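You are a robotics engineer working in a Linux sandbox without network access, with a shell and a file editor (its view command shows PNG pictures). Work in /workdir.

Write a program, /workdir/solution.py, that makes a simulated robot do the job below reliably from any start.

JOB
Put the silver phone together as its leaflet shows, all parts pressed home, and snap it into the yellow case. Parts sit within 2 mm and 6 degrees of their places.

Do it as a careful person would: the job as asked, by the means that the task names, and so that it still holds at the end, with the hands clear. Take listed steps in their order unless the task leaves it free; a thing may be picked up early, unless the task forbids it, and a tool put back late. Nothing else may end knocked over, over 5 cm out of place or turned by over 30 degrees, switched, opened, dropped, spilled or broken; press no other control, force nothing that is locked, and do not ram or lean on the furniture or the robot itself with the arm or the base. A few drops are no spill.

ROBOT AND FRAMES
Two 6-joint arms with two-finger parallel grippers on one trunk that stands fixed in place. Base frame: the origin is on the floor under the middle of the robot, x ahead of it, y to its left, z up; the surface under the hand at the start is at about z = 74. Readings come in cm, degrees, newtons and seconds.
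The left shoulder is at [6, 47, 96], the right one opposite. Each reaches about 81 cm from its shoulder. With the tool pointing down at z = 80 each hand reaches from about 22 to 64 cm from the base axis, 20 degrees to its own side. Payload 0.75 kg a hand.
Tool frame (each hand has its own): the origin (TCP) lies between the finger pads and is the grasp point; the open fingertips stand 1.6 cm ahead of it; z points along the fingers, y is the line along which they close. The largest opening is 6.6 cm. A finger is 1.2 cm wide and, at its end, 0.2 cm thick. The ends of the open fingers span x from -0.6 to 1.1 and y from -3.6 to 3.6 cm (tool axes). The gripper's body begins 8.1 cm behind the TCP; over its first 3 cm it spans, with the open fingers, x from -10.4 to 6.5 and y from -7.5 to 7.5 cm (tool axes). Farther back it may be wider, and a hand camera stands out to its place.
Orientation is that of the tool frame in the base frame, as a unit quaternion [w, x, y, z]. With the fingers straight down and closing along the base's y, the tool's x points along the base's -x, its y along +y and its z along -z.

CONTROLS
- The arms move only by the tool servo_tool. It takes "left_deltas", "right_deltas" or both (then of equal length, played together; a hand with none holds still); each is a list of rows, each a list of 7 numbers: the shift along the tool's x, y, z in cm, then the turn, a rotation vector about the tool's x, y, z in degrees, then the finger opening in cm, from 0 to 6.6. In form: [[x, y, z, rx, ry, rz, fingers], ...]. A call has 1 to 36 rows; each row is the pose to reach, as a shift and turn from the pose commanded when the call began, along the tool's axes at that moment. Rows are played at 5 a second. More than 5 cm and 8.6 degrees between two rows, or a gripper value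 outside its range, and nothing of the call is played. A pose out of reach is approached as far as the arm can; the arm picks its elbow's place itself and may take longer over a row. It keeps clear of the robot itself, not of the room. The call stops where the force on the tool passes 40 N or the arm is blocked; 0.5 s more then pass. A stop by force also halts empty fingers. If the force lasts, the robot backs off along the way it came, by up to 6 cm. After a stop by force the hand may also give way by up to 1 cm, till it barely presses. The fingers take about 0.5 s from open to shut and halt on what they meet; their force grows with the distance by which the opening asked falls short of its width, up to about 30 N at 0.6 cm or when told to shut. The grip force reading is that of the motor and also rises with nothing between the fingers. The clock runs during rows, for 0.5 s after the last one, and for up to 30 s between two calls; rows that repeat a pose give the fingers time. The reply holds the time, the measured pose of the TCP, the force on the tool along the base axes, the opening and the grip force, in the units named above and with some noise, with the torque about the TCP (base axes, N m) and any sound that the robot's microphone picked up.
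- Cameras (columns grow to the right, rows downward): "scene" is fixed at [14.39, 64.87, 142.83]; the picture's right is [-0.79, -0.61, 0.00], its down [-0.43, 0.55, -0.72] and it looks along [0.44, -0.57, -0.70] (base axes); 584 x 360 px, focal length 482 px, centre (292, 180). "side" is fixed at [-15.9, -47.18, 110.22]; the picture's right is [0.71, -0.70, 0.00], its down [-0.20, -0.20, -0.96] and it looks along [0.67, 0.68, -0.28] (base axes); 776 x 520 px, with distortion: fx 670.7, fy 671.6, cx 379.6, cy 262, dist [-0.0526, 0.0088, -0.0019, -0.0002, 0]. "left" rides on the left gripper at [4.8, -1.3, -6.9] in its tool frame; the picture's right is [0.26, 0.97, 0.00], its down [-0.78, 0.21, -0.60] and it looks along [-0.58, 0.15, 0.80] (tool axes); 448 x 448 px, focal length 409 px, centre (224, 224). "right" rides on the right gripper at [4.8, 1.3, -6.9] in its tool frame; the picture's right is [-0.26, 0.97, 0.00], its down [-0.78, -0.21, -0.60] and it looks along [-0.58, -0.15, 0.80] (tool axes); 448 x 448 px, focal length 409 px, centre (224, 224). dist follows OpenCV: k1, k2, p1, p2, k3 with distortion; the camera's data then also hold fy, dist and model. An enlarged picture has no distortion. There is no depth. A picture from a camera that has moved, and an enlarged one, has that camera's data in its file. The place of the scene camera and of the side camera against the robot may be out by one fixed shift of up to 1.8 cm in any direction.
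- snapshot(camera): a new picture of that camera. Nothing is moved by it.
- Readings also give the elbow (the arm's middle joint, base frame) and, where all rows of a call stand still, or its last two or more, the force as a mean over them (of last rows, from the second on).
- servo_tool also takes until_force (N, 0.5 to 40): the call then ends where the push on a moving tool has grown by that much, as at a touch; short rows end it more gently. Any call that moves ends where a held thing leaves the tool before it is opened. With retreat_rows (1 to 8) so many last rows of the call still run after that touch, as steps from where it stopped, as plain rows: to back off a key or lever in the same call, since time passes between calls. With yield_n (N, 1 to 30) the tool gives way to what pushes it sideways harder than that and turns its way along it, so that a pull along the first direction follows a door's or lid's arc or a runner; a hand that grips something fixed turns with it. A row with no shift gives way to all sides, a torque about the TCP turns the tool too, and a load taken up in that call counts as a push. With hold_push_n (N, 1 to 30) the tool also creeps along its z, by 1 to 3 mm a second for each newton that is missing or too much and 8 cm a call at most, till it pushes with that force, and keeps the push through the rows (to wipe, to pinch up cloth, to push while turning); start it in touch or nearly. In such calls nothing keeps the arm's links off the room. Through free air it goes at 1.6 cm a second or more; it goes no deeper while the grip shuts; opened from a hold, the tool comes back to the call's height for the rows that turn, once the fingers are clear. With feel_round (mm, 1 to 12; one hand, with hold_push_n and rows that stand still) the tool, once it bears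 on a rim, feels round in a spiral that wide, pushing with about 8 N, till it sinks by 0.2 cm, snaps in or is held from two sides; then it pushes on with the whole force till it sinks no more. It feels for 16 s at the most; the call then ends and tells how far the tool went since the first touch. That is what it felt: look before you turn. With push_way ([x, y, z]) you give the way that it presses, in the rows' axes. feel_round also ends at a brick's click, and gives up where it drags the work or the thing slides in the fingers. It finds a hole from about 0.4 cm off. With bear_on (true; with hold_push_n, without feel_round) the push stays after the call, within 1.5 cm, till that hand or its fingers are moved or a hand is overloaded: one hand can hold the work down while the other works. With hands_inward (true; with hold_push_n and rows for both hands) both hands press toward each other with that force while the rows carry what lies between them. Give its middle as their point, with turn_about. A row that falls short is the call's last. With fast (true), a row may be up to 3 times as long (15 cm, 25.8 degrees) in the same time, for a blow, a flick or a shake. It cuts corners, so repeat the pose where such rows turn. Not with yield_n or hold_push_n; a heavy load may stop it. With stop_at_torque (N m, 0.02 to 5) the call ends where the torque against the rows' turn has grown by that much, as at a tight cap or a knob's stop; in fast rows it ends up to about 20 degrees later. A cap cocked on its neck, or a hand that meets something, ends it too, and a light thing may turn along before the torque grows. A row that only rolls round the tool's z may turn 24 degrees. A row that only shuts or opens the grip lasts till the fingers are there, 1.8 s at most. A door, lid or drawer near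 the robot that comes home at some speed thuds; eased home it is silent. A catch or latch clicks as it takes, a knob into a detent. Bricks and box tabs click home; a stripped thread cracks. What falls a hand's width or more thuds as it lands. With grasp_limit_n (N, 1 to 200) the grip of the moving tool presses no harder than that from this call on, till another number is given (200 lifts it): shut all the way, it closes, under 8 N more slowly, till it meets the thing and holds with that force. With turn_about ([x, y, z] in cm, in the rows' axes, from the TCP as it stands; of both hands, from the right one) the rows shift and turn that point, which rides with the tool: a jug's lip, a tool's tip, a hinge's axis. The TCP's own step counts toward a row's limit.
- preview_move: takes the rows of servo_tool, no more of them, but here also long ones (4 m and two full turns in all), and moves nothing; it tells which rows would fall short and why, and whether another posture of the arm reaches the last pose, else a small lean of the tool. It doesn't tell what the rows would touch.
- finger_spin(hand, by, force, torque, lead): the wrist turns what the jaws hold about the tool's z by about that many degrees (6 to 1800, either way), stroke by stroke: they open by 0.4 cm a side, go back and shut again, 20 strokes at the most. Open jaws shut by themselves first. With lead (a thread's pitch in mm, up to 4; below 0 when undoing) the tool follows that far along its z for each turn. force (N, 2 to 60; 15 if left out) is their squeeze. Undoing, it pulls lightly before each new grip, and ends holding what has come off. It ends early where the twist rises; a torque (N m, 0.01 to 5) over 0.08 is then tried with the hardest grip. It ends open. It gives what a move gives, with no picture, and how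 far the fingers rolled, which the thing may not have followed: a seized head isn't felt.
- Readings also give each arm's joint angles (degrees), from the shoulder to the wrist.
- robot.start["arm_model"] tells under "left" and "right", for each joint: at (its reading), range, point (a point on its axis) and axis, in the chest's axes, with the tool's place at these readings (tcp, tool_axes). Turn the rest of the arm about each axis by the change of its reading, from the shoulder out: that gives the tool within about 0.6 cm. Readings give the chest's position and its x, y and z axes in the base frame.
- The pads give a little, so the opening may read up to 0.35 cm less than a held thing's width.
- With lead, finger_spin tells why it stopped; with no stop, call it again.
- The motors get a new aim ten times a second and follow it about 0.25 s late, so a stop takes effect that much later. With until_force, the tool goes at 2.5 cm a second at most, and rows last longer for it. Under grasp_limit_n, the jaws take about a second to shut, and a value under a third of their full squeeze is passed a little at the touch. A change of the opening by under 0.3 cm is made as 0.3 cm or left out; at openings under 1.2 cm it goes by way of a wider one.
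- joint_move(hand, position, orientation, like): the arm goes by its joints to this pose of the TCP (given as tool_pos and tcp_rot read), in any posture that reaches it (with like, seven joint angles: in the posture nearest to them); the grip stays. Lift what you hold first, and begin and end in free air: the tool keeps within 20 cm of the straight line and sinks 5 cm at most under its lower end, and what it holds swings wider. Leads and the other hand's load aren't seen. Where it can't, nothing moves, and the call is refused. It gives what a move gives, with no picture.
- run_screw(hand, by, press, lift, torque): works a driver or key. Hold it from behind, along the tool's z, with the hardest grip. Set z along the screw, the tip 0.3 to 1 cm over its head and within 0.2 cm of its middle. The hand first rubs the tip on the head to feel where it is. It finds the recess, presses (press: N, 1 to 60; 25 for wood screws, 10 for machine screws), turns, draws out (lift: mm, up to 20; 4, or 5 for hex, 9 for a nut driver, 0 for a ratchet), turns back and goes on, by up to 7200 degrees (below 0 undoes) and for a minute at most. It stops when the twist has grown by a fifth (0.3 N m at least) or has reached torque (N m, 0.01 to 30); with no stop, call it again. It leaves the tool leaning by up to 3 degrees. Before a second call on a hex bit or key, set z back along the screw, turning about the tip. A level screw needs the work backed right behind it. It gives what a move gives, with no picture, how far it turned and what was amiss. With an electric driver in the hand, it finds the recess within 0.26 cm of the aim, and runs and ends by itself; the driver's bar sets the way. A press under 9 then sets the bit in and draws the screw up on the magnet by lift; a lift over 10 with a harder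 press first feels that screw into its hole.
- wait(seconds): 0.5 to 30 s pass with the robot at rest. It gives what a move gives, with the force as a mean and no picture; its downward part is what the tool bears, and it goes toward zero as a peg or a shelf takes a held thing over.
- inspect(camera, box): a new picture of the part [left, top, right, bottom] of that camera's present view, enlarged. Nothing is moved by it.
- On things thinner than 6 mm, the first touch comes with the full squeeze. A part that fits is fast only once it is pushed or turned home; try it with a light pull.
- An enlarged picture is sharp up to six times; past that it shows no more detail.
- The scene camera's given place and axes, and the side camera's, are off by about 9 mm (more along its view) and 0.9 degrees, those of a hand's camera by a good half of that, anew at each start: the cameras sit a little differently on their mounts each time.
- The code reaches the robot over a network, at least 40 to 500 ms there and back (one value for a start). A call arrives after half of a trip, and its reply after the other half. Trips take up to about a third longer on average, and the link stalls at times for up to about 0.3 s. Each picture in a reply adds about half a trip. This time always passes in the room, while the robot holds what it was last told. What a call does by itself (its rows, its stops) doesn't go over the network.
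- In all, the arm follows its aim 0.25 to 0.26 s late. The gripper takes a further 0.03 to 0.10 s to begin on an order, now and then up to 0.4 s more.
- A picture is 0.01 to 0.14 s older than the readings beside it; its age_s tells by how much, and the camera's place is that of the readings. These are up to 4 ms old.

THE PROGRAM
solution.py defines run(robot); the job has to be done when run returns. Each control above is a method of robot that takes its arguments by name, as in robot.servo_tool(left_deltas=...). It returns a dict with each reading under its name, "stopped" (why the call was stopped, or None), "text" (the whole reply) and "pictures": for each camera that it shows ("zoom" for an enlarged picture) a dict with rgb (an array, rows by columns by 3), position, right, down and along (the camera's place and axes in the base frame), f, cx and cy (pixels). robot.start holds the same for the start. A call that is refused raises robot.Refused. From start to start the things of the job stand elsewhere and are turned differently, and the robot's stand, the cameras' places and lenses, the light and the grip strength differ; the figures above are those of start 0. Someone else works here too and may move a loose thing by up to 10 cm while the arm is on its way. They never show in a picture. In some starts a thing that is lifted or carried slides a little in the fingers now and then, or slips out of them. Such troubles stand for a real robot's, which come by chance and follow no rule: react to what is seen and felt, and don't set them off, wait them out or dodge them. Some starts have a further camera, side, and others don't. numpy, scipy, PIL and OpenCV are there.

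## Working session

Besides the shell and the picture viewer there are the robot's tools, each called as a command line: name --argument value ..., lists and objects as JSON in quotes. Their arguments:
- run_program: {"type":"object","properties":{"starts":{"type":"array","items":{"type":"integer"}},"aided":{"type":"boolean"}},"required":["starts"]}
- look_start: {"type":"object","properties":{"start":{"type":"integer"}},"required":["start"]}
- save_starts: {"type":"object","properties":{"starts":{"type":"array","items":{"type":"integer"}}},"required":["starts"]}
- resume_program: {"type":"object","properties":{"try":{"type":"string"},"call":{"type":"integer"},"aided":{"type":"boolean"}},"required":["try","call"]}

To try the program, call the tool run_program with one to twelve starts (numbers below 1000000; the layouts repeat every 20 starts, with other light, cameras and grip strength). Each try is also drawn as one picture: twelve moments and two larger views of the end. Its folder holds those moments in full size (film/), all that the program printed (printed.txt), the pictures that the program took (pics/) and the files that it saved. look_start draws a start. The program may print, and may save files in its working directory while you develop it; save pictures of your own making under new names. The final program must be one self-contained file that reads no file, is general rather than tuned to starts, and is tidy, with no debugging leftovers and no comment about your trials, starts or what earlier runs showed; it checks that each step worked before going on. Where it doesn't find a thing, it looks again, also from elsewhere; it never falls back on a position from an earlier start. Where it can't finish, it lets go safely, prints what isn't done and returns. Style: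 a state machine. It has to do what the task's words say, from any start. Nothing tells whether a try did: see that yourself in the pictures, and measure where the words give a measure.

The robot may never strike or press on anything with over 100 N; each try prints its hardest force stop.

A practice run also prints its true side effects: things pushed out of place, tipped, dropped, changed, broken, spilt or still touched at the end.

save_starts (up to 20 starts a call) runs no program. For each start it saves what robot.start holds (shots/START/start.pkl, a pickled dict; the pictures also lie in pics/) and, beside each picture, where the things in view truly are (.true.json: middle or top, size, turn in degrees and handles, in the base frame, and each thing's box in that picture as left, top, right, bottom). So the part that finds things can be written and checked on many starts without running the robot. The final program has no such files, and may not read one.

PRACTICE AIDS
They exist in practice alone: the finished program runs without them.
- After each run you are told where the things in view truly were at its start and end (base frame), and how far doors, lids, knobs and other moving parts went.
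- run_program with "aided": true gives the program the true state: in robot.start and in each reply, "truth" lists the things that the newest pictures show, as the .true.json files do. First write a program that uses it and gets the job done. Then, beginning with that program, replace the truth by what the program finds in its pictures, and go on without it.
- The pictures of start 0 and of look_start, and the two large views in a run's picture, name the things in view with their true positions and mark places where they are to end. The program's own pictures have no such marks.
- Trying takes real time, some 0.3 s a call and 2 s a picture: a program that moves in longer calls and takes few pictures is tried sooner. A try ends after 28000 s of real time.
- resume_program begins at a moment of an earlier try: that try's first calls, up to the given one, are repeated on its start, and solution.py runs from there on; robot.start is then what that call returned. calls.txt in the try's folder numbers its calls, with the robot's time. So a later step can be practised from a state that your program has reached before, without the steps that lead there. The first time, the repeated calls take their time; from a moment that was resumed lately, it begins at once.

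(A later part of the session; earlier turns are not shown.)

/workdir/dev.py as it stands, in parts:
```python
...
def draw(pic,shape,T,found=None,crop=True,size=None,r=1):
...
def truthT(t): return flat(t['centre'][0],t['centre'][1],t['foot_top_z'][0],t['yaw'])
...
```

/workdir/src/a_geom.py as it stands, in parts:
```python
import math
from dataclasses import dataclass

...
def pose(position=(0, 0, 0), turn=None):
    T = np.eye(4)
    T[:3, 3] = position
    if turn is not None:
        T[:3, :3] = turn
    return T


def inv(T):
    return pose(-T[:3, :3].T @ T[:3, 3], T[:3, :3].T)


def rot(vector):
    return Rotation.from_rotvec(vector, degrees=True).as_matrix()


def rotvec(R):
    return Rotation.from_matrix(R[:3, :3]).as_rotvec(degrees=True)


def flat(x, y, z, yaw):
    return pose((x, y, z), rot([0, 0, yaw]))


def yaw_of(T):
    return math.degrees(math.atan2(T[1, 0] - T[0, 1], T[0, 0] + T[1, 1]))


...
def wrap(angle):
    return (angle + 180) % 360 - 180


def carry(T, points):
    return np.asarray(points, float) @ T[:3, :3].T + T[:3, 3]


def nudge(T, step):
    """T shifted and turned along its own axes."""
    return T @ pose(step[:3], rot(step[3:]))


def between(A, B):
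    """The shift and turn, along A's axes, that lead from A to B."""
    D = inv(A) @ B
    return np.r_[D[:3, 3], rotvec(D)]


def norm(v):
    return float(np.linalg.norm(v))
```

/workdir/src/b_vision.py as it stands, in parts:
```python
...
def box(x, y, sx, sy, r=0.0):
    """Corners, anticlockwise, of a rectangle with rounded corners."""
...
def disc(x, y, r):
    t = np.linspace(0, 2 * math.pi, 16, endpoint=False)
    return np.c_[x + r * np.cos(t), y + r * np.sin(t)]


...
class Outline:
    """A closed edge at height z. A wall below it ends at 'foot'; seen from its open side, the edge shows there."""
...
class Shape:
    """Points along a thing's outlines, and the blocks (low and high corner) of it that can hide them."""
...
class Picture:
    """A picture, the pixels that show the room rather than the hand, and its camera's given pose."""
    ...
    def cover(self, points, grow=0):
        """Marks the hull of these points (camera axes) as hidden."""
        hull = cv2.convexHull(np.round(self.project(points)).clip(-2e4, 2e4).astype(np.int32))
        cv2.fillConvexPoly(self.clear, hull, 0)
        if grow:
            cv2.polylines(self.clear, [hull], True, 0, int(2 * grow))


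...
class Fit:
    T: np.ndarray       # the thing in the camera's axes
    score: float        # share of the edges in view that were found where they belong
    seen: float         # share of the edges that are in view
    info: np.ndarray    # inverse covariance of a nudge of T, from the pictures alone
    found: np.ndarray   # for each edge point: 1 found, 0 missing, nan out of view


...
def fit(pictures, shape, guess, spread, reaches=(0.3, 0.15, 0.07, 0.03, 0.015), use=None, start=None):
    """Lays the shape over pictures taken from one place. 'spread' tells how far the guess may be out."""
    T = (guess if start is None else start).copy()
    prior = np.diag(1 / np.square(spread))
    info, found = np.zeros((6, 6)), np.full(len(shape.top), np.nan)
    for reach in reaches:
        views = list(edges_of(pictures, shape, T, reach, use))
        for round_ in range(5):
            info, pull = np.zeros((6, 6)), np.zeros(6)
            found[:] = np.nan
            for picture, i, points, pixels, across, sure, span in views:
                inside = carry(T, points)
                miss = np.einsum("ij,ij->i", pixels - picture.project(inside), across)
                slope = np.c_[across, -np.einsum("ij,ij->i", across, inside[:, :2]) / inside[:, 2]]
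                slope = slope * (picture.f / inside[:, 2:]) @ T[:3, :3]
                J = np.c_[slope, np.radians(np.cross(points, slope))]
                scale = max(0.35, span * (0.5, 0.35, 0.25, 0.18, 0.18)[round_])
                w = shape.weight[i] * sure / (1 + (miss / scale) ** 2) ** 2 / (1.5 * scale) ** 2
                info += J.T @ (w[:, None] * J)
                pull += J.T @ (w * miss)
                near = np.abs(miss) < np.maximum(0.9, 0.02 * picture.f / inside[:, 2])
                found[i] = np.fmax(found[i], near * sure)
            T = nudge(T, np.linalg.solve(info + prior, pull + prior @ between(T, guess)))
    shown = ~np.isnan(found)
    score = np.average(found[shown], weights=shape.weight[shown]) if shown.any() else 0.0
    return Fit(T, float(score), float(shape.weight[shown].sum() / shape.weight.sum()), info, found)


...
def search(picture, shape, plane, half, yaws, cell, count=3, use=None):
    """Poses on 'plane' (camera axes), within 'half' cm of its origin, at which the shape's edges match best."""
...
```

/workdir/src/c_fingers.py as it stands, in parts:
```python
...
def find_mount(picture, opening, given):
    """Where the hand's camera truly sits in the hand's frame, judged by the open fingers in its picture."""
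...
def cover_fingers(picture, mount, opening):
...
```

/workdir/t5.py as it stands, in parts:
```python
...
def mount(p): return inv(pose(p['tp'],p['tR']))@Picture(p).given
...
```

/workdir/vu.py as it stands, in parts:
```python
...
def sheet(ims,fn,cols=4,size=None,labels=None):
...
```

View /workdir/v/a.png

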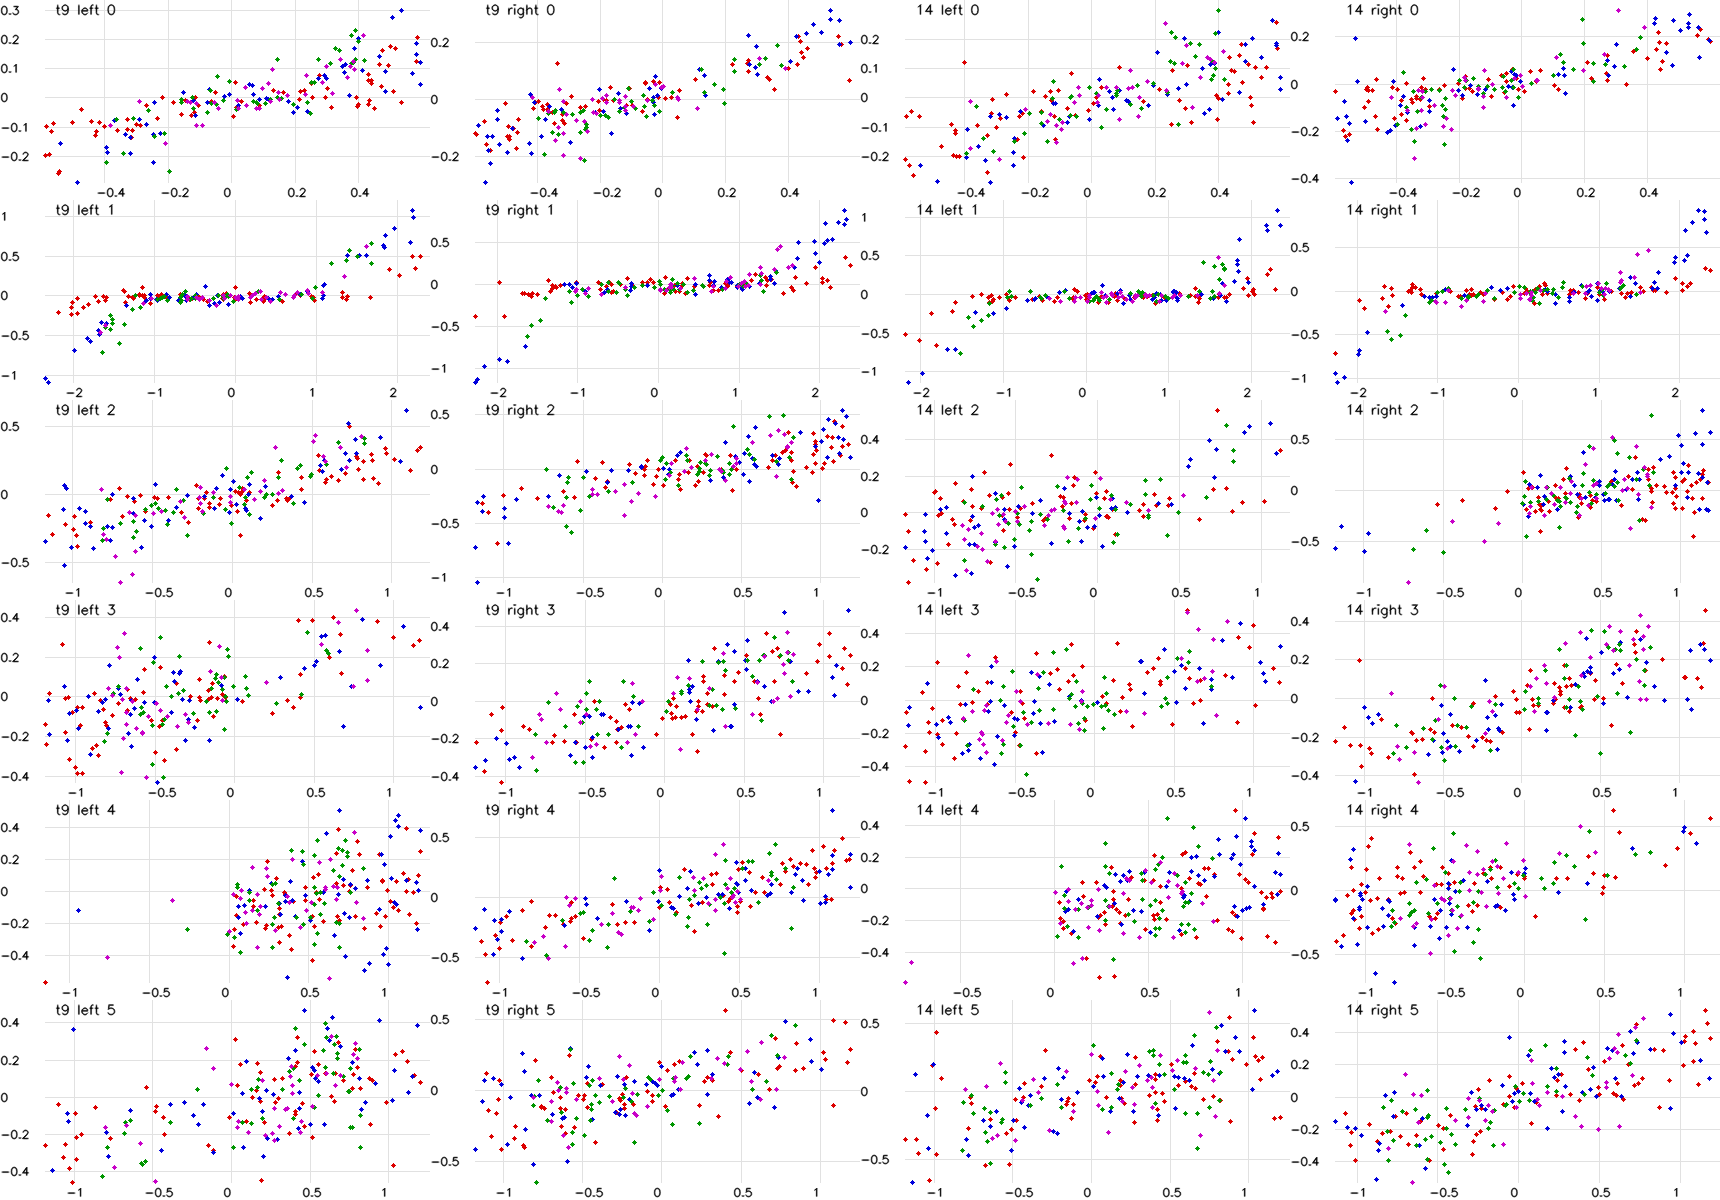

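```bash
cd /workdir
python - <<'EOF'
s=open('src/a_geom.py').read()
s=s.replace("    return Rotation.from_rotvec(vector, degrees=True).as_matrix()","    return cv2.Rodrigues(np.radians(np.asarray(vector, float)))[0]")
s=s.replace("from dataclasses import dataclass","from dataclasses import dataclass, replace")
open('src/a_geom.py','w').write(s)
s=open('src/b_vision.py').read()
s=s.replace("""    info: np.ndarray    # inverse covariance of a nudge of T, from the pictures alone
""","""    info: np.ndarray    # inverse covariance of a nudge of T, from the pictures alone
    pull: np.ndarray    # that matrix times the nudge that the pictures alone would ask for
""")
s=s.replace("""            T = nudge(T, np.linalg.solve(info + prior, pull + prior @ between(T, guess)))
""","""            step = np.linalg.solve(info + prior, pull + prior @ between(T, guess))
            T, pull = nudge(T, step), pull - info @ step
""")
s=s.replace("info, found)","info, pull, found)").replace("    info, found = np.zeros((6, 6)), np.full(len(shape.top), np.nan)\n","    found = np.full(len(shape.top), np.nan)\n")
open('src/b_vision.py','w').write(s)
EOF
cat > src/d_things.py <<'EOF'


# ---------------------------------------------------------------- the things of the job
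# Each thing's origin is the middle of its underside. Once put together, all have their axes alike.

TABLE = 74.0
BOARD_TOP = 0.47
RISER = TABLE + 1.36            # parts lie ready on foam risers
FLOOR, RIB, RIM = 0.107, 0.337, 0.626       # heights within the frame


class Thing:
    def __init__(self, name, size, outlines, spacing, blocks=(), seat=None, turns=360):
        self.name, self.size, self.turns = name, np.array(size), turns
        self.outlines, self.blocks, self.spacing = outlines, list(blocks), spacing
        self.shape = Shape(outlines, spacing, blocks)
        self.seat = None if seat is None else pose(seat)
        self.T = None

    def corners(self, grow=0.0):
        x, y, h = self.size[0] / 2 + grow, self.size[1] / 2 + grow, self.size[2]
        return np.array([(a, b, c) for c in (0, h) for a, b in [(x, y), (-x, y), (-x, -y), (x, -y)]])


def block(corners, low, high):
    return [[*corners.min(0), low], [*corners.max(0), high]]


def walls(sx, sy, thick, height):
    x, y = sx / 2, sy / 2
    return [[[-x, -y, 0], [x, thick - y, height]], [[-x, y - thick, 0], [x, y, height]],
            [[-x, -y, 0], [thick - x, y, height]], [[x - thick, -y, 0], [x, y, height]]]


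POCKETS = {
    "camera": (-5.226, 1.252, 1.768, 2.271), "earpiece": (-5.225, -1.248, 1.467, 2.170),
    "logic": (-2.976, 0, 2.267, 5.069), "battery": (1.218, 0, 5.762, 5.068), "speaker": (5.116, 1.530, 1.667, 1.708),
    "charger": (5.114, -0.231, 1.664, 1.526), "motor": (5.115, -1.761, 1.664, 1.224),
}


def make_frame():
    outlines = [Outline(box(*place), RIB, "light", FLOOR, True, key) for key, place in POCKETS.items()]
    outlines += [Outline(box(-2.976, 0, 1.206, 3.008), FLOOR, "warm", tag="logic"),
                 Outline(disc(-5.225, 1.252, 0.606), FLOOR, "dark", tag="camera"),
                 Outline(box(0, 0, 12.301, 5.553, 0.7), RIM, "dark", tag="screen"),
                 Outline(box(0, 0, 12.617, 5.891, 0.85), RIM, "warm", tag="rim")]
    return Thing("silver phone frame", (12.8, 5.9, RIM), outlines, 0.2, walls(12.8, 5.9, 0.15, 0.6))


def make_case():
    outlines = [Outline(box(0, 0, 13.23, 6.41, 1.1), 0.86, "yellow", 0.08),
                Outline(box(-5.147, 1.184, 1.757, 1.809, 0.1), 0.15, "blue", 0, True, "hole")]
    return Thing("yellow phone case", (13.3, 6.4, 0.9), outlines, 0.2, walls(13.3, 6.4, 0.2, 0.9))


def make_board():
    return Thing("parts board", (17, 17, BOARD_TOP), [Outline(box(0, 0, 17, 17, 0.8), BOARD_TOP, "light")], 0.4)


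def make_parts():
    def part(key, name, size, outlines, spacing=0.07, raised=(), turns=360):
        seat = {"shield": (-2.976, -0.1, 0.35), "screen": (0, 0, 0.48)}.get(key) or (*POCKETS[key][:2], FLOOR)
        blocks = [block(outlines[k].corners, outlines[0].z, outlines[k].z) for k in raised]
        return key, Thing(name, size, outlines, spacing, blocks, seat, turns)

    return dict([
        part("logic", "green logic board", (2.2, 5.0, 0.24), [
            Outline(box(0, 0, 2.202, 5.004, 0.1), 0.037, "green", 0), Outline(box(0, 1.555, 1.815, 1.512), 0.234, "light"),
            Outline(box(-0.403, -0.095, 0.903, 1.295), 0.24, "dark", 0.037, tag="shield"),
            Outline(box(0.601, -0.097, 0.418, 1.315), 0.237, "warm", tag="shield"),
            Outline(box(0.101, -1.951, 1.324, 0.817), 0.228, "red")], 0.1, (1, 2, 3, 4)),
        part("shield", "steel shield lid", (1.9, 1.67, 0.1), [
            Outline(box(0, 0, 1.893, 1.668, 0.15), 0.056, "any", 0), Outline(box(-0.468, 0, 0.296, 0.9), 0.16, "yellow", 0.056),
            Outline(box(0.348, 0, 0.875, 0.89), 0.325, "any")], raised=(1, 2)),
        part("earpiece", "earpiece speaker", (1.4, 2.1, 0.33), [
            Outline(box(0, 0, 1.404, 2.105, 0.1), 0.291, "dark", 0), Outline(box(0, 0, 0.614, 1.414), 0.326, "light"),
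            Outline(box(0, 0, 0.305, 1.106), 0.326, "dark")], turns=180),
        part("camera", "camera module", (1.7, 2.2, 0.38), [
            Outline(box(0, 0, 1.694, 2.192, 0.1), 0.351, "any", 0), Outline(box(0.381, 0, 0.865, 0.905), 0.38, "warm"),
            Outline(box(0.6, 0, 0.302, 0.996), 0.381, "dark")]),
        part("charger", "blue charging board", (1.6, 1.46, 0.35), [
            Outline(box(0, 0, 1.605, 1.459, 0.1), 0.046, "blue", 0), Outline(box(-0.451, 0, 0.31, 0.92), 0.172, "yellow", 0.046),
            Outline(box(0.351, 0, 0.86, 0.893), 0.346, "warm")], raised=(1, 2)),
        part("motor", "vibration motor", (1.6, 1.165, 0.33), [
            Outline(box(0, 0, 1.603, 1.166, 0.1), 0.305, "warm", 0), Outline(box(0, 0, 1.018, 0.617), 0.326, "blue")], turns=180),
        part("speaker", "square loudspeaker", (1.6, 1.64, 0.36), [
            Outline(box(0, 0, 1.601, 1.643, 0.1), 0.328, "dark", 0), Outline(disc(0, 0, 0.614), 0.361, "light"),
            Outline(disc(0, 0, 0.319)[::2], 0.361, "dark")], turns=180),
        part("battery", "slim red battery", (5.69, 4.99, 0.41), [
            Outline(box(0, 0, 5.69, 4.99, 0.12), 0.413, "red", 0.056), Outline(box(2.353, 0, 0.812, 4.804), 0.413, "green"),
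            Outline(box(2.405, -1.207, 0.379, 1.087), 0.413, "dark")], 0.15),
        part("screen", "black touch screen", (12.64, 5.744, 0.305), [
            Outline(box(0, 0, 12.64, 5.744, 0.8), 0.305, "any", 0.144),
            Outline(np.array([(-5.829, -1.158), (-5.829, -2.594), (-4.331, -2.594)]), 0.305, "yellow"),
            Outline(box(-6.003, 0, 0.213, 1.34, 0.08), 0.305, "light")], 0.15),
    ])
EOF
cat > src/e_arm.py <<'EOF'


# ---------------------------------------------------------------- an arm

JOINTS = [0, 1, 3, 4, 5, 6]
DOWN = pose(turn=np.diag([-1.0, 1, -1]))
OPEN = 6.6


class Arm:
    """One arm. 'hand' is where the fingertips truly are: the readings, mended by what the camera has shown."""

    def __init__(self, robot, side):
        self.robot, self.side = robot, side
        start, model = robot.start, robot.start["arm_model"][side]
        chest = pose(start["chest position"], np.array(start["chest axes"]).T)
        axes = np.array(model["axis"])[JOINTS] @ chest[:3, :3].T
        self.axes = axes / np.linalg.norm(axes, axis=1, keepdims=True)
        self.pivots = carry(chest, np.array(model["point"])[JOINTS])
        self.home, self.limits = np.array(model["at"])[JOINTS], np.array(model["range"])[JOINTS]
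        self.home_tool = self.tool_of(start)
        self.errors = np.zeros(12)      # zero errors of the joints, and of the fingertips' place on the wrist
        self.q = self.home
        self.read(start)
        self.aim, self.grip = self.tool, OPEN
        picture = Picture(start["pictures"][side])
        self.given_mount = inv(self.tool) @ picture.given
        self.mount = inv(TIP) @ self.given_mount
        self.held = None

    def tool_of(self, reply):
        w, x, y, z = reply[self.side + "_tcp_rot"]
        return pose(reply[self.side + "_tool_pos"], Rotation.from_quat([x, y, z, w]).as_matrix())

    def read(self, reply):
        self.reply, self.tool = reply, self.tool_of(reply)
        self.q = self.solve(self.tool, np.array(reply[self.side + "_joint angles"])[JOINTS])
        self.opening = reply[self.side + "_grip_width"]

    def chain(self, q):
        """The tool's pose at these joint angles, and its change with each of them."""
        T, axes, pivots = np.eye(4), [], []
        for axis, pivot, angle in zip(self.axes, self.pivots, q - self.home):
            axes.append(T[:3, :3] @ axis)
            pivots.append(carry(T, pivot))
            R = rot(axis * angle)
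            T = T @ pose(pivot - R @ pivot, R)
        T = T @ self.home_tool
        return T, np.c_[np.radians(np.cross(axes, T[:3, 3] - pivots)), axes].T

    def solve(self, tool, q):
        for _ in range(25):
            T, J = self.chain(q)
            miss = np.r_[tool[:3, 3] - T[:3, 3], rotvec(tool @ inv(T))]
            if norm(miss) < 1e-4:
                break
            step = np.linalg.solve(J.T @ J + 1e-6 * np.eye(6), J.T @ miss)
            q = q + step * min(1, 20 / np.abs(step).max())
        return q

    def hand_at(self, q, errors=None):
        errors = self.errors if errors is None else errors
        return nudge(self.chain(q + errors[:6])[0] @ TIP, errors[6:])

    @property
    def hand(self):
        return self.hand_at(self.q)

    def angles_for(self, hand):
        """The joint readings that put the fingertips there, or None."""
        tool = hand @ inv(nudge(TIP, self.errors[6:]))
        q = np.array([self.home[0], 25, 85, 0, 70, self.home[5]])
        now, wanted = [T[:2, 3] - self.pivots[0, :2] for T in (self.chain(q)[0], tool)]
        q[0] += wrap(math.degrees(math.atan2(wanted[1], wanted[0]) - math.atan2(now[1], now[0]))) * self.axes[0, 2]
        T, J = self.chain(q)
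        q[5] += yaw_of(tool @ inv(T)) * np.sign(J[5, 5])
        q = self.solve(tool, q)
        if norm(between(self.chain(q)[0], tool)) > 0.01:
            return None
        q = wrap(q - self.errors[:6])
        fits = np.all((q > self.limits[:, 0] + 4) & (q < self.limits[:, 1] - 4)) and q[2] > 32
        return q if fits else None

    def play(self, aims, grips=None, **options):
        """Sends the tool through these commanded poses."""
        grips = [self.grip] * len(aims) if grips is None else grips
        rows = [[*map(float, between(self.aim, T)), float(g)] for T, g in zip(aims, grips)]
        self.read(self.robot.servo_tool(**{self.side + "_deltas": rows}, **options))
        self.aim, self.grip = aims[-1], grips[-1]
        return self.reply
EOF
cat > src/f_map.py <<'EOF'


# ---------------------------------------------------------------- where things lie, and how the arms err

ARM_DOUBT = np.array([1.5, 1, 1, 3, 3, 3, 0.1, 0.1, 0.1, 0.5, 0.5, 0.7])
PLAY = np.array([0.07, 0.07, 0.07, 0.15, 0.15, 0.15])       # what a calibrated hand may still be out by


class Map:
    """A Kalman filter over the errors of both arms and the poses of the things."""

    def __init__(self, arms, things):
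        self.arms, self.things = arms, things
        self.slot = {arm: np.arange(12) + 12 * k for k, arm in enumerate(arms)}
        self.slot.update({thing: np.arange(6) + 12 * len(arms) + 6 * k for k, thing in enumerate(things)})
        self.doubt = np.diag(np.r_[np.tile(ARM_DOUBT, len(arms)), np.ones(6 * len(things))] ** 2)

    def place(self, thing, T, spread):
        i = self.slot[thing]
        self.doubt[i], self.doubt[:, i] = 0, 0
        self.doubt[i, i] = np.square(spread)
        thing.T = T

    def loosen(self, item, spread):
        i = self.slot[item]
        self.doubt[i, i] += np.square(spread)

    def predict(self, arm, q, thing):
        """The thing in the camera's axes, its change with the filter's state, and the covariance of the hand's play."""
        hand = arm.hand_at(q)
        T = inv(hand @ arm.mount) @ thing.T
        H = np.zeros((6, len(self.doubt)))
        H[:, self.slot[thing]] = np.eye(6)
        H[:, self.slot[arm]] = np.transpose([between(T, inv(arm.hand_at(q, arm.errors + step) @ arm.mount) @ thing.T)
                                             for step in 0.01 * np.eye(12)]) / 0.01
        G = H[:, self.slot[arm][6:]]
        return T, H, G @ np.diag(PLAY ** 2) @ G.T

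    def spread(self, arm, q, thing):
        T, H, play = self.predict(arm, q, thing)
        return np.sqrt(np.diag(H @ self.doubt @ H.T + play))

    def learn(self, arm, q, thing, found):
        """Takes in a fit of the thing in a picture from these joint angles."""
        info, pull = found.info / 6, found.pull / 6
        total = np.zeros(len(self.doubt))
        for _ in range(3):
            T, H, play = self.predict(arm, q, thing)
            gain = self.doubt @ H.T @ np.linalg.inv(np.eye(6) + info @ (H @ self.doubt @ H.T + play))
            step = gain @ (info @ (between(T, found.T) + H @ total) + pull) - total
            total += step
            for item in self.arms:
                item.errors = item.errors + step[self.slot[item]]
            for item in self.things:
                if item.T is not None:
                    item.T = nudge(item.T, step[self.slot[item]])
        self.doubt -= gain @ info @ H @ self.doubt
        self.doubt = (self.doubt + self.doubt.T) / 2
EOF
cat > dev.py.new <<'EOF'
import glob,pickle,sys
for _f in sorted(glob.glob('/workdir/src/[a-w]_*.py')): exec(compile(open(_f).read(),_f,'exec'))
EOF
tail -n +3 dev.py >> dev.py.new && mv dev.py.new dev.py && mv src/x0.py x0.py
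cat > t15.py <<'EOF'
from dev import *
np.set_printoptions(precision=2,suppress=True,linewidth=200)
o=pickle.load(open('runs/007_start12/out.pkl','rb'))
class R: start=o['start']
arms={s:Arm(R,s) for s in ('left','right')}
for s,a in arms.items():
    a.mount=inv(find_mount(Picture(R.start['pictures'][s]),6.61,a.mount).T)
TH=make_parts(); TH.update(frame=make_frame(),case=make_case(),lb=make_board(),rb=make_board())
M=Map(list(arms.values()),list(TH.values()))
TR={t['name']:t for t in o['truth']}; B=sorted([t for t in o['truth'] if t['name']=='square parts board'],key=lambda t:-t['centre'][1])
TT={k:truthT(B[k=='rb'] if k in('lb','rb') else TR[t.name]) for k,t in TH.items()}
for k,t in TH.items():
    T=TT[k].copy(); up=T[2,3]>75
    if up and k!='screen': T[2,3]=RISER
    M.place(t,T,[1,1,.06 if up else .02,.1,.1,3])
for v in o['views']:
    a=arms[v['side']]; a.read(v['r']); pics=[Picture(q) for q in v['pics']]
    for p in pics: cover_fingers(p,a.mount,6.61)
    q=a.solve(pics[0].given@inv(a.given_mount),a.q); out=''
    for n in sorted(v['T'],key=lambda n:-TH[n].size[0]*TH[n].size[1]):
        t=TH[n]; G=M.predict(a,q,t)[0]; sp=M.spread(a,q,t)
        F=fit(pics,t.shape,G,2*sp,(.1,.05,.03),start=v['T'][n][0])
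        if F.score>.7 and F.seen>.4: M.learn(a,q,t,F); out+=f' {n} {between(G,F.T)}'
    print(a.side,a.errors,out[:110])
for k,t in TH.items(): print(k,between(TT[k],t.T),t.T[2,3].round(3))
EOF
time python t15.py
```

```text
left [-1.28  0.44 -0.3  -0.    3.57 -2.78 -0.02  0.   -0.01 -0.02  0.32  0.15]  logic [ 1.28  0.96  0.86  3.69 -1.56  1.98] camera [ 0.42 -1.08 -0.02  0.22  0.08  1.46] shield [ 0.09 -0.82 
left [-0.99 -0.25  0.42  0.38  3.56 -2.21  0.02 -0.01 -0.   -0.17  0.06  0.12]  logic [-0.18 -0.1  -0.1   0.05 -0.36 -0.06] camera [-0.05 -0.02 -0.14 -0.11 -0.73 -0.06] shield [-0.05  0.06 
left [-0.82 -0.18  0.45  0.24  3.83 -2.01 -0.01  0.01 -0.03  0.14 -0.11  0.1 ]  logic [-0.12  0.08  0.06  0.43  0.15 -0.05] camera [-0.02  0.01  0.02  0.35 -0.1  -0.27] shield [ 0.02 -0.04 
left [-0.84 -0.23  0.53  0.23  3.75 -2.02  0.02  0.02 -0.04  0.13 -0.04  0.09]  logic [ 0.05 -0.06 -0.   -0.04 -0.1   0.06] camera [ 0.05 -0.04 -0.01 -0.1   0.02  0.06] shield [ 0.02 -0.09 
left [-0.81 -0.24  0.54  0.24  3.75 -1.92  0.02 -0.   -0.04  0.14 -0.04  0.09]  earpiece [ 0.01 -0.05 -0.   -0.01  0.02  0.01]
left [-0.79 -0.26  0.56  0.24  3.74 -1.86  0.02 -0.02 -0.04  0.16 -0.04  0.09]  logic [ 0.03 -0.01  0.    0.18 -0.03  0.14] earpiece [-0.02 -0.03 -0.02 -0.07 -0.    0.02]
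left [-0.79 -0.26  0.56  0.24  3.74 -1.86  0.02 -0.02 -0.04  0.16 -0.04  0.09] 
left [-0.79 -0.26  0.56  0.24  3.74 -1.86  0.02 -0.02 -0.04  0.16 -0.04  0.09] 
left [-1.01 -0.31  0.5   0.14  3.87 -1.88  0.01 -0.01 -0.04  0.09  0.08  0.1 ]  frame [-0.05 -0.8  -0.04 -0.3  -0.81  0.3 ] battery [ 0.77 -0.65 -0.09  0.04 -0.04  1.25]
left [-0.96 -0.21  0.53  0.14  3.76 -1.75  0.01 -0.02 -0.08  0.1   0.04  0.09]  frame [-0.09 -0.07  0.14  0.17  0.08  0.27] battery [-0.19 -0.07  0.12  0.05 -0.01 -0.03]
left [-0.96 -0.18  0.56  0.17  3.68 -1.66  0.   -0.04 -0.09  0.09  0.07  0.09]  frame [ 0.06 -0.    0.17 -0.04 -0.06  0.13] battery [ 0.1  -0.12 -0.1  -0.57  0.29 -0.3 ]
left [-0.96 -0.16  0.57  0.18  3.64 -1.64  0.   -0.05 -0.1   0.09  0.08  0.09]  frame [ 0.04 -0.    0.14 -0.07 -0.14  0.1 ] battery [ 0.06 -0.09 -0.11 -0.41  0.23 -0.18]
right [ 0.19 -0.19  0.11  1.58 -0.86 -0.6   0.01 -0.01  0.   -0.12 -0.07 -0.03]  screen [-0.05  1.94 -0.73  3.02 -1.85 -0.91] speaker [-0.28 -0.97  1.15 -0.93  0.32 -1.32] charger [-0.3  -0.
right [-0.09  0.25 -0.24  2.48 -0.79 -2.48 -0.01 -0.01 -0.1   0.29 -0.68 -0.13]  screen [ 0.43 -0.56  0.2   0.6  -0.63 -0.09] speaker [-0.02  0.23 -0.11  0.38  0.06 -0.01] charger [ 0.06  0.
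right [ 0.16 -0.32  0.56  2.11 -1.44 -2.37 -0.01  0.   -0.1   0.14 -0.15 -0.13]  screen [ 0.3  -0.22 -0.03 -0.51 -1.07 -0.38] speaker [-0.1   0.11 -0.05  0.56  0.17 -0.01] charger [-0.04  0.
right [ 0.02 -0.27  0.43  2.27 -1.37 -2.27  0.05  0.03 -0.07  0.23 -0.32 -0.15]  screen [ 0.08 -0.2   0.04  0.66  0.2   0.1 ] speaker [ 0.01  0.09 -0.06  0.16 -0.1   0.04] charger [ 0.03  0.
right [ 0.01 -0.25  0.39  2.32 -1.35 -2.26  0.06  0.04 -0.05  0.26 -0.38 -0.15]  screen [ 0.   -0.1   0.02  0.47  0.16  0.04] speaker [-0.02  0.05 -0.04  0.03 -0.06  0.06] charger [ 0.    0.
right [-0.   -0.26  0.38  2.34 -1.35 -2.24  0.06  0.04 -0.05  0.29 -0.41 -0.16]  screen [ 0.03 -0.08 -0.02  0.43  0.12  0.06] speaker [ 0.01  0.04 -0.04 -0.03 -0.14  0.1 ] charger [ 0.02  0.
logic [ 0.01 -1.07  0.05  0.01  0.03  1.27] 75.354
shield [-0.35 -1.14  0.03 -0.02  0.02  1.28] 75.328
earpiece [-1.35 -0.1   0.07  0.01 -0.01  1.27] 75.373
camera [ 0.12 -1.33  0.05  0.01  0.    1.21] 75.349
charger [-0.49 -0.15  0.07  0.01 -0.01  0.84] 75.373
motor [-0.16  0.46  0.06 -0.02 -0.02  0.67] 75.364
speaker [-0.48 -0.27  0.08  0.03 -0.02  0.77] 75.379
battery [ 0.72 -0.65 -0.01 -0.1   0.03  1.45] 73.987
screen [-0.64 -0.09 -0.02 -0.08 -0.01  0.78] 75.275
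frame [-0.27 -0.63  0.01 -0.03 -0.17  0.89] 74.013
case [0. 0. 0. 0. 0. 0.] 74.0
lb [0. 0. 0. 0. 0. 0.] 74.0
rb [0. 0. 0. 0. 0. 0.] 74.0
real	0m2.318s
user	0m3.685s
sys	0m0.224s
```

```bash
cd /workdir
cat > ex.py <<'EOF'
from dev import *
import time
np.set_printoptions(precision=2,suppress=True,linewidth=200)
SHAKE=np.array([.5,2.2,-1.2,.7,-.8,.8])
class Counted:
    def __init__(s,robot,n=0): s.robot,s.n,s.start,s.Refused=robot,n,robot.start,robot.Refused; s.truth={}
    def __getattr__(s,k):
        f=getattr(s.robot,k)
        def g(**kw):
            s.n+=1; r=f(**kw)
            for t in r.get('truth',[]): s.truth[t['name']]=t
            if r.get('stopped'): print('  [%d] stopped:'%s.n,r['stopped'])
            for l in r.get('text','').split('\n'):
                if 'sound' in l or 'heard' in l or 'click' in l: print('  [%d]'%s.n,l)
            return r
        return g
class X:
    def __init__(s,robot):
        s.robot=Counted(robot); s.ims=[]; s.labels=[]
        s.arms={k:Arm(s.robot,k) for k in ('left','right')}
        for k,a in s.arms.items():
            a.mount=inv(find_mount(Picture(robot.start['pictures'][k]),6.61,a.mount).T); a.sag=np.zeros(6)
        s.TH=TH=make_parts(); TH.update(frame=make_frame(),case=make_case(),lb=make_board(),rb=make_board())
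        s.M=Map(list(s.arms.values()),list(TH.values()))
        tr=robot.start['truth']; TR={t['name']:t for t in tr}; B=sorted([t for t in tr if t['name']=='square parts board'],key=lambda t:-t['centre'][1])
        for k,t in TH.items():
            T=truthT(B[k=='rb'] if k in('lb','rb') else TR[t.name]); up=T[2,3]>75
            if up: T[2,3]=RISER-.1*(k=='screen')
            s.M.place(t,T,[.1,.1,.06 if up else .02,.1,.1,.6])
    def save(s,name):
        r=s.robot; ims,lab=s.ims,s.labels; s.ims,s.labels=[],[]; s.n=r.n; s.robot=None
        for a in s.arms.values(): a.robot=None
        pickle.dump(s,open(f'ck_{name}.pkl','wb')); print('checkpoint',name,'call',r.n); s.attach(r); s.ims,s.labels=ims,lab
    def attach(s,r):
        s.robot=r
        for a in s.arms.values(): a.robot=r
    @staticmethod
    def load(fn,robot):
        s=pickle.load(open('/workdir/runs/'+fn,'rb')); s.attach(Counted(robot,s.n)); return s
    def show(s,im,label=''): s.ims.append(im); s.labels.append(label)
    def dump(s,cols=5,size=360):
        if s.ims: sheet(s.ims,'sheet.png',cols,size,s.labels)
    def travel(s,a,H,grip=None,step=4):
        q=a.angles_for(H); assert q is not None,('unreachable',H[:3,3],yaw_of(H@DOWN))
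        q0=a.solve(a.aim,a.q); q1=q+a.sag; A,B=a.aim,a.chain(q1)[0]
        if grip is not None: a.grip=grip
        n=int(max(1,np.ceil(norm(B[:3,3]-A[:3,3])/step),np.ceil(norm(np.linalg.lstsq(np.eye(3),a.chain(q0)[1][3:]@(q1-q0),rcond=None)[0])/7.3),np.ceil(norm(between(A,B)[3:])/7.3)))
        while True:
            P=[pose(A[:3,3]+(B[:3,3]-A[:3,3])*k/n,a.chain(q0+(q1-q0)*k/n)[0][:3,:3]) for k in range(n+1)]
            if max(norm(between(u,v)[3:]) for u,v in zip(P,P[1:]))<8: break
            n+=1
        for k in range(1,n+1,20): a.play(P[k:k+20])
    def dither(s,a,q,n=14,gain=1.2):
        a.play([a.chain(q+a.sag+SHAKE*gain*(-1)**i*(1-.7*i/n)*(.5 if i==0 else 1))[0] for i in range(n)]+[a.chain(q+a.sag)[0]])
        a.sag=a.sag+(q-a.q)
    def settle(s,a,H,tol=(.03,.05),tries=5,say=True):
        q=a.angles_for(H); out=''
        if norm(between(a.aim,a.chain(q+a.sag)[0])[:3])>1: s.travel(a,H)
        for k in range(tries):
            old=a.sag.copy(); s.dither(a,q)
            if k: a.sag=old+(a.sag-old)*.6
            e=a.hand[:3,3]-H[:3,3]; out+=f' {e}'
            if norm(e[:2])<tol[0] and abs(e[2])<tol[1]: break
        if say: print('  settle',out)
    def picture(s,a,points=None,margin=12):
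        if points is None: d=s.robot.snapshot(camera=a.side)['pictures'][a.side]
        else:
            c=carry(inv(a.hand@a.mount),points); px=(408.8*c[:,:2]/np.maximum(c[:,2:],1)+224).clip(0,448)
            h=int(np.clip(np.ptp(px,axis=0).max()/2+margin,38,224)); u,v=np.clip((px.min(0)+px.max(0))/2,h,448-h).astype(int).tolist()
            d=s.robot.inspect(camera=a.side,box=[u-h,v-h,u+h,v+h])['pictures']['zoom']
        p=Picture(d); p.q=a.solve(p.given@inv(a.given_mount),a.q); p.camera=a.hand_at(p.q)@a.mount
        cover_fingers(p,a.mount,a.opening); return p
    def sight(s,a,p,k,learn=True,show=True,use=None):
        t=s.TH[k]; G=s.M.predict(a,p.q,t)[0]; sp=s.M.spread(a,p.q,t); big=t.size.max()>4; w=max(sp[:2]); c=[G]
        if w>.25:
            c=[]
            for z in ((0,) if sp[2]<.3 else np.linspace(-1.5,1.5,5)*sp[2]): c+=search(p,t.shape,G@pose((0,0,z)),min(5,3*w),[-3,0,3],.15 if big else .07,1,use)
            c=[T for sc,T in sorted(c,key=lambda c:-c[0])[:3]]
        F=max((fit([p],t.shape,G,2*sp,(.4,.3,.2,.1,.05,.03) if big else (.2,.12,.08,.05,.03),use,T) for T in c),key=lambda F:F.score)
        print(f'  sight {k} score {F.score:.2f} seen {F.seen:.2f} off',between(G,F.T))
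        if show: s.show(draw(p,t.shape,F.T,F.found,False,448),f'{s.robot.n} {k}')
        if learn and F.score>.6 and F.seen>.25: s.M.learn(a,p.q,t,F)
        return F
    def view(s,a,c,dist,yaw):
        H=flat(0,0,0,yaw)@DOWN; H[:3,3]=np.array(c)-H[:3,:3]@carry(a.mount,[0,0,dist]); return H
    def calibrate(s,a,board,names):
        TH=s.TH; az=-50 if a.side=='left' else 50
        for c,ks,yaw in [(TH[board].T[:3,3],[board]+names,az+180+30),(TH[board].T[:3,3],[board]+names,az+180-40),(TH['frame'].T[:3,3],['frame'],az+180+30),(TH['frame'].T[:3,3],['frame'],az+180-40)]:
            s.travel(a,s.view(a,c,27 if len(ks)>1 else 22,yaw)); a.play([a.aim]); p=s.picture(a)
            for k in ks: s.sight(a,p,k,show=k==ks[0])
        print(a.side,'errors',a.errors)
    def rel(s,k):
        a,b=s.robot.truth.get(s.TH[k].name),s.robot.truth.get(s.TH['frame'].name)
        T=inv(truthT(b)@s.TH[k].seat)@truthT(a); return f"truth {k} off seat {T[:3,3]} yaw {yaw_of(T):.0f} tilt {a['tilt']} z {a['foot_top_z']} frame {b['centre']} {b['yaw']}"
    def held(s,a,p,k,spread=(.2,.2,.15,3,3,4),show=True):
        t=s.TH[k]; F=fit([p],t.shape,inv(a.mount)@a.held,spread,(.2,.12,.08,.05,.03,.02)); new=a.mount@F.T
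        print(f'  held {k} score {F.score:.2f} seen {F.seen:.2f} moved',between(a.held,new),'sd',np.sqrt(np.diag(np.linalg.inv(F.info+np.diag(1/np.square(spread))))))
        a.held=new
        if show: s.show(draw(p,t.shape,F.T,F.found,False,448),f'{s.robot.n} held {k}')
        return F
    def pick(s,a,k,turn,depth):
        t=s.TH[k]; w=t.size[1 if turn%180==0 else 0]; G=flat(0,0,depth,turn)@DOWN; up=lambda z:pose((0,0,z))@t.T@G
        s.travel(a,up(6),min(6.6,w+1.6)); s.travel(a,up(2.2)); s.settle(a,up(2.2),(.2,.3),1)
        s.sight(a,s.picture(a,carry(t.T,t.corners(.5))),k)
        s.settle(a,up(0)); p=s.picture(a,carry(t.T,t.corners(.5))); s.sight(a,p,k)
        print('  before grip',between(up(0),a.hand))
        a.held=inv(a.hand)@t.T; a.grip=w+.3; a.play([a.aim]); a.grip=0; a.play([a.aim]*3,grasp_limit_n=10)
        print('  grip',a.opening,a.reply[a.side+'_gripper_force'],between(up(0),a.hand))
        s.travel(a,up(6)); a.play([a.aim]); print('  grip',a.opening)
        s.held(a,s.picture(a,carry(a.hand@a.held,t.corners(.3))),k); print('  in hand',between(inv(G),a.held))
EOF
cat > solution.py <<'EOF'
import sys; sys.path.insert(0,'/workdir')
from ex import *
def run(robot):
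    x=X(robot)
    try:
        a=x.arms['left']; b=x.arms['right']; TH=x.TH
        x.travel(b,pose((30,-35,95))@DOWN)
        x.calibrate(a,'lb',['logic','camera','earpiece','shield']); x.save('cal')
        x.pick(a,'logic',90,.08); x.save('picked')
        seat=lambda z:pose((0,0,z))@TH['frame'].T@TH['logic'].seat@inv(a.held)
        x.travel(a,seat(6)); x.settle(a,seat(1.5),(.2,.3),1)
        for i in range(2):
            p=x.picture(a,carry(TH['frame'].T@TH['logic'].seat,TH['logic'].corners(1.5)))
            x.held(a,p,'logic',show=False); p.cover(carry(inv(a.mount)@a.held,TH['logic'].corners()),3); x.sight(a,p,'frame')
            if i==0: x.settle(a,seat(.8))
        x.save('hover'); print(x.rel('logic'))
    finally: x.dump(4,448)
EOF
```

```text
(no output)
```

run_program --starts '[12]' --aided true

```text
start 12: the program crashed; ended at 2 s after 1 calls; force stops 0; side effects: none; picture: runs/011_start12/film.png
truly, at the start (base frame, cm): yellow phone case middle [44.7, 6.7, 74.4], turned -85.0 degrees; earpiece speaker middle [31.2, 35.9, 75.5], turned -21.0 degrees; square loudspeaker middle [32.3, -12.4, 75.5], turned -120.0 degrees; vibration motor middle [30.6, -17.6, 75.5], turned -28.0 degrees; silver phone frame middle [32.8, 7.4, 74.3], turned -91.0 degrees; green logic board middle [34.9, 23.3, 75.4], turned -111.0 degrees; steel shield lid middle [38.2, 27.9, 75.4], turned -97.0 degrees; camera module middle [39.6, 32.7, 75.5], turned -120.0 degrees; blue charging board middle [34.0, -7.1, 75.5], turned -100.0 degrees; slim red battery middle [24.4, 14.8, 74.2], turned -143.0 degrees; black touch screen middle [40.4, -15.0, 75.4], turned -111.0 degrees; square parts board middle [33.1, 29.3, 74.6], turned -111.0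 degrees; square parts board middle [37.1, -13.9, 74.6], turned -108.0 degrees; smartphone leaflet middle [67.4, 17.1, 87.3], turned -74.0 degrees; green plug middle [42.2, 57.1, 74.5], turned -90.0 degrees; long parts board middle [49.3, -48.8, 74.6], turned -90.0 degrees
truly, at the end (base frame, cm): yellow phone case middle [44.7, 6.7, 74.4], turned -85.0 degrees; earpiece speaker middle [31.2, 35.9, 75.5], turned -21.0 degrees; square loudspeaker middle [32.3, -12.4, 75.5], turned -120.0 degrees; vibration motor middle [30.6, -17.6, 75.5], turned -28.0 degrees; silver phone frame middle [32.8, 7.4, 74.3], turned -91.0 degrees; green logic board middle [34.9, 23.3, 75.4], turned -111.0 degrees; steel shield lid middle [38.2, 27.9, 75.4], turned -97.0 degrees; camera module middle [39.6, 32.7, 75.5], turned -120.0 degrees; blue charging board middle [34.0, -7.1, 75.5], turned -100.0 degrees; slim red battery middle [24.4, 14.8, 74.2], turned -143.0 degrees; black touch screen middle [40.4, -15.0, 75.4], turned -111.0 degrees; square parts board middle [33.1, 29.3, 74.6], turned -111.0 degrees; blue silicone pad middle [37.0, -48.8, 75.4], turned -88.0 degrees; open red phone middle [45.2, -48.8, 75.6], turned -93.0 degrees; square parts board middle [37.1, -13.9, 74.6], turned -108.0 degrees; long parts board middle [49.3, -48.8, 74.6], turned -90.0 degrees
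Traceback (most recent call last):
  File "solution.py", line 8, in run
    x.calibrate(a,'lb',['logic','camera','earpiece','shield']); x.save('cal')
    ~~~~~~~~~~~^^^^^^^^^^^^^^^^^^^^^^^^^^^^^^^^^^^^^^^^^^^^^^^
  File "/workdir/ex.py", line 89, in calibrate
    s.travel(a,s.view(a,c,27 if len(ks)>1 else 22,yaw)); a.play([a.aim]); p=s.picture(a)
    ~~~~~~~~^^^^^^^^^^^^^^^^^^^^^^^^^^^^^^^^^^^^^^^^^^^
  File "/workdir/ex.py", line 44, in travel
    q=a.angles_for(H); assert q is not None,('unreachable',H[:3,3],yaw_of(H@DOWN))
                              ^^^^^^^^^^^^^
AssertionError: ('unreachable', array([44.24, 28.2 , 86.64]), 160.0)
```

```bash
cd /workdir && sed -i 's/az+180+30/az+40/g; s/az+180-40/az-40/g' ex.py
```

```text
(no output)
```

run_program --starts '[12]' --aided true

```text
start 12: the program ran to its end; ended at 81 s after 39 calls; force stops 0; side effects: none; picture: runs/012_start12/film.png
truly, at the start (base frame, cm): yellow phone case middle [44.7, 6.7, 74.4], turned -85.0 degrees; earpiece speaker middle [31.2, 35.9, 75.5], turned -21.0 degrees; square loudspeaker middle [32.3, -12.4, 75.5], turned -120.0 degrees; vibration motor middle [30.6, -17.6, 75.5], turned -28.0 degrees; silver phone frame middle [32.8, 7.4, 74.3], turned -91.0 degrees; green logic board middle [34.9, 23.3, 75.4], turned -111.0 degrees; steel shield lid middle [38.2, 27.9, 75.4], turned -97.0 degrees; camera module middle [39.6, 32.7, 75.5], turned -120.0 degrees; blue charging board middle [34.0, -7.1, 75.5], turned -100.0 degrees; slim red battery middle [24.4, 14.8, 74.2], turned -143.0 degrees; black touch screen middle [40.4, -15.0, 75.4], turned -111.0 degrees; square parts board middle [33.1, 29.3, 74.6], turned -111.0 degrees; square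 parts board middle [37.1, -13.9, 74.6], turned -108.0 degrees; smartphone leaflet middle [67.4, 17.1, 87.3], turned -74.0 degrees; green plug middle [42.2, 57.1, 74.5], turned -90.0 degrees; long parts board middle [49.3, -48.8, 74.6], turned -90.0 degrees
truly, at the end (base frame, cm): yellow phone case middle [44.7, 6.7, 74.4], turned -85.0 degrees; earpiece speaker middle [31.2, 35.9, 75.5], turned -21.0 degrees; square loudspeaker middle [32.3, -12.4, 75.5], turned -120.0 degrees; vibration motor middle [30.6, -17.6, 75.5], turned -28.0 degrees; silver phone frame middle [32.8, 7.4, 74.3], turned -91.0 degrees; green logic board middle [34.8, 23.1, 75.4], turned -111.0 degrees; steel shield lid middle [38.2, 27.9, 75.4], turned -97.0 degrees; camera module middle [39.6, 32.7, 75.5], turned -120.0 degrees; blue charging board middle [34.0, -7.1, 75.5], turned -100.0 degrees; slim red battery middle [24.4, 14.8, 74.2], turned -143.0 degrees; black touch screen middle [40.4, -15.0, 75.4], turned -111.0 degrees; square parts board middle [33.1, 29.3, 74.6], turned -111.0 degrees; square parts board middle [37.1, -13.9, 74.6], turned -108.0 degrees; blue silicone pad middle [37.0, -48.8, 75.4], turned -88.0 degrees; open red phone middle [45.2, -48.8, 75.6], turned -93.0 degrees; long parts board middle [49.3, -48.8, 74.6], turned -90.0 degrees
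  sight lb score 0.94 seen 0.81 off [ 1.28  1.01  0.6   3.77 -1.52  1.95]
  sight logic score 0.84 seen 1.00 off [ 0.06 -0.09  0.02  0.07  0.18  0.22]
  sight camera score 0.90 seen 1.00 off [-0.01 -0.09  0.05 -0.17  0.15 -0.19]
  sight earpiece score 1.00 seen 1.00 off [ 0.02  0.13 -0.18  0.07  0.04  0.04]
  sight shield score 0.86 seen 1.00 off [ 0.03 -0.03  0.02  0.56 -0.07  0.33]
  sight lb score 0.95 seen 0.92 off [-0.72 -0.38 -0.19  0.35  1.06  0.01]
  sight logic score 0.75 seen 1.00 off [-0.15 -0.14  0.04 -0.28 -0.2  -0.05]
  sight camera score 0.95 seen 0.10 off [-0.07  0.09  0.04 -0.    0.01 -0.1 ]
  sight earpiece score 1.00 seen 1.00 off [-0.11  0.01 -0.1  -0.01 -0.01  0.18]
  sight shield score 0.86 seen 0.92 off [-0.06 -0.05  0.02  0.09 -0.09  0.77]
  sight frame score 0.90 seen 0.99 off [ 0.12  0.14 -0.23  0.23  0.06  0.08]
  sight frame score 0.87 seen 1.00 off [ 0.24  0.1  -0.05  0.43 -0.03  0.  ]
left errors [-1.51  1.05 -1.25  0.24  4.24 -3.11 -0.2   0.22  0.05 -0.08  0.01  0.1 ]
checkpoint cal call 13
  settle  [-0.07  0.05 -0.2 ]
  sight logic score 0.91 seen 1.00 off [-0.23 -0.04 -0.26  0.1  -0.02 -0.03]
  settle  [-0.03 -0.01  0.23] [-0.01  0.08 -0.2 ] [ 0.09 -0.06  0.05] [-0.09  0.03 -0.09] [-0.08  0.1  -0.12]
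  sight logic score 0.88 seen 1.00 off [-0.09 -0.02 -0.19 -0.07  0.13  0.03]
  before grip [ 0.1   0.03  0.06 -0.08  0.15 -0.18]
  [26] stopped: stopped in row 1 (left hand): the held thing left the tool; the commanded pose is now the measured one
  grip 0.78 0.0 [ 0.07 -0.02 -0.02  0.17  0.11 -0.06]
  grip 0.0
  held logic score 0.06 seen 0.40 moved [ 0.02  0.02  0.01 -0.29 -0.   -1.68] sd [0.03 0.06 0.15 2.72 2.91 0.77]
  in hand [ 0.05  0.13  0.06 -0.14 -0.08 -1.86]
checkpoint picked call 29
  settle  [ 0.12  0.16 -0.23]
  held logic score 0.07 seen 0.39 moved [-0.16 -0.01  0.01  0.09 -0.2   1.67] sd [0.02 0.19 0.15 2.99 2.99 0.44]
  sight frame score 0.70 seen 0.26 off [-0.21 -0.03  0.15 -0.26  0.38 -0.04]
  settle  [-0.25  0.13 -0.18] [-0.07  0.04 -0.1 ] [ 0.1  -0.04  0.07] [-0.04  0.02  0.03] [ 0.14 -0.02  0.02]
  held logic score 0.04 seen 0.39 moved [ 0.05 -0.01 -0.01  0.01  0.07  0.01] sd [0.06 0.07 0.14 2.96 2.88 1.54]
  sight frame score 0.73 seen 0.26 off [-0.29  0.08 -0.23 -0.19  0.06  0.  ]
checkpoint hover call 39
truth logic off seat [-12.76   1.73   1.19] yaw -20 tilt 0 z [75.3, 75.6] frame [32.8, 7.4, 74.3] -91.0
```

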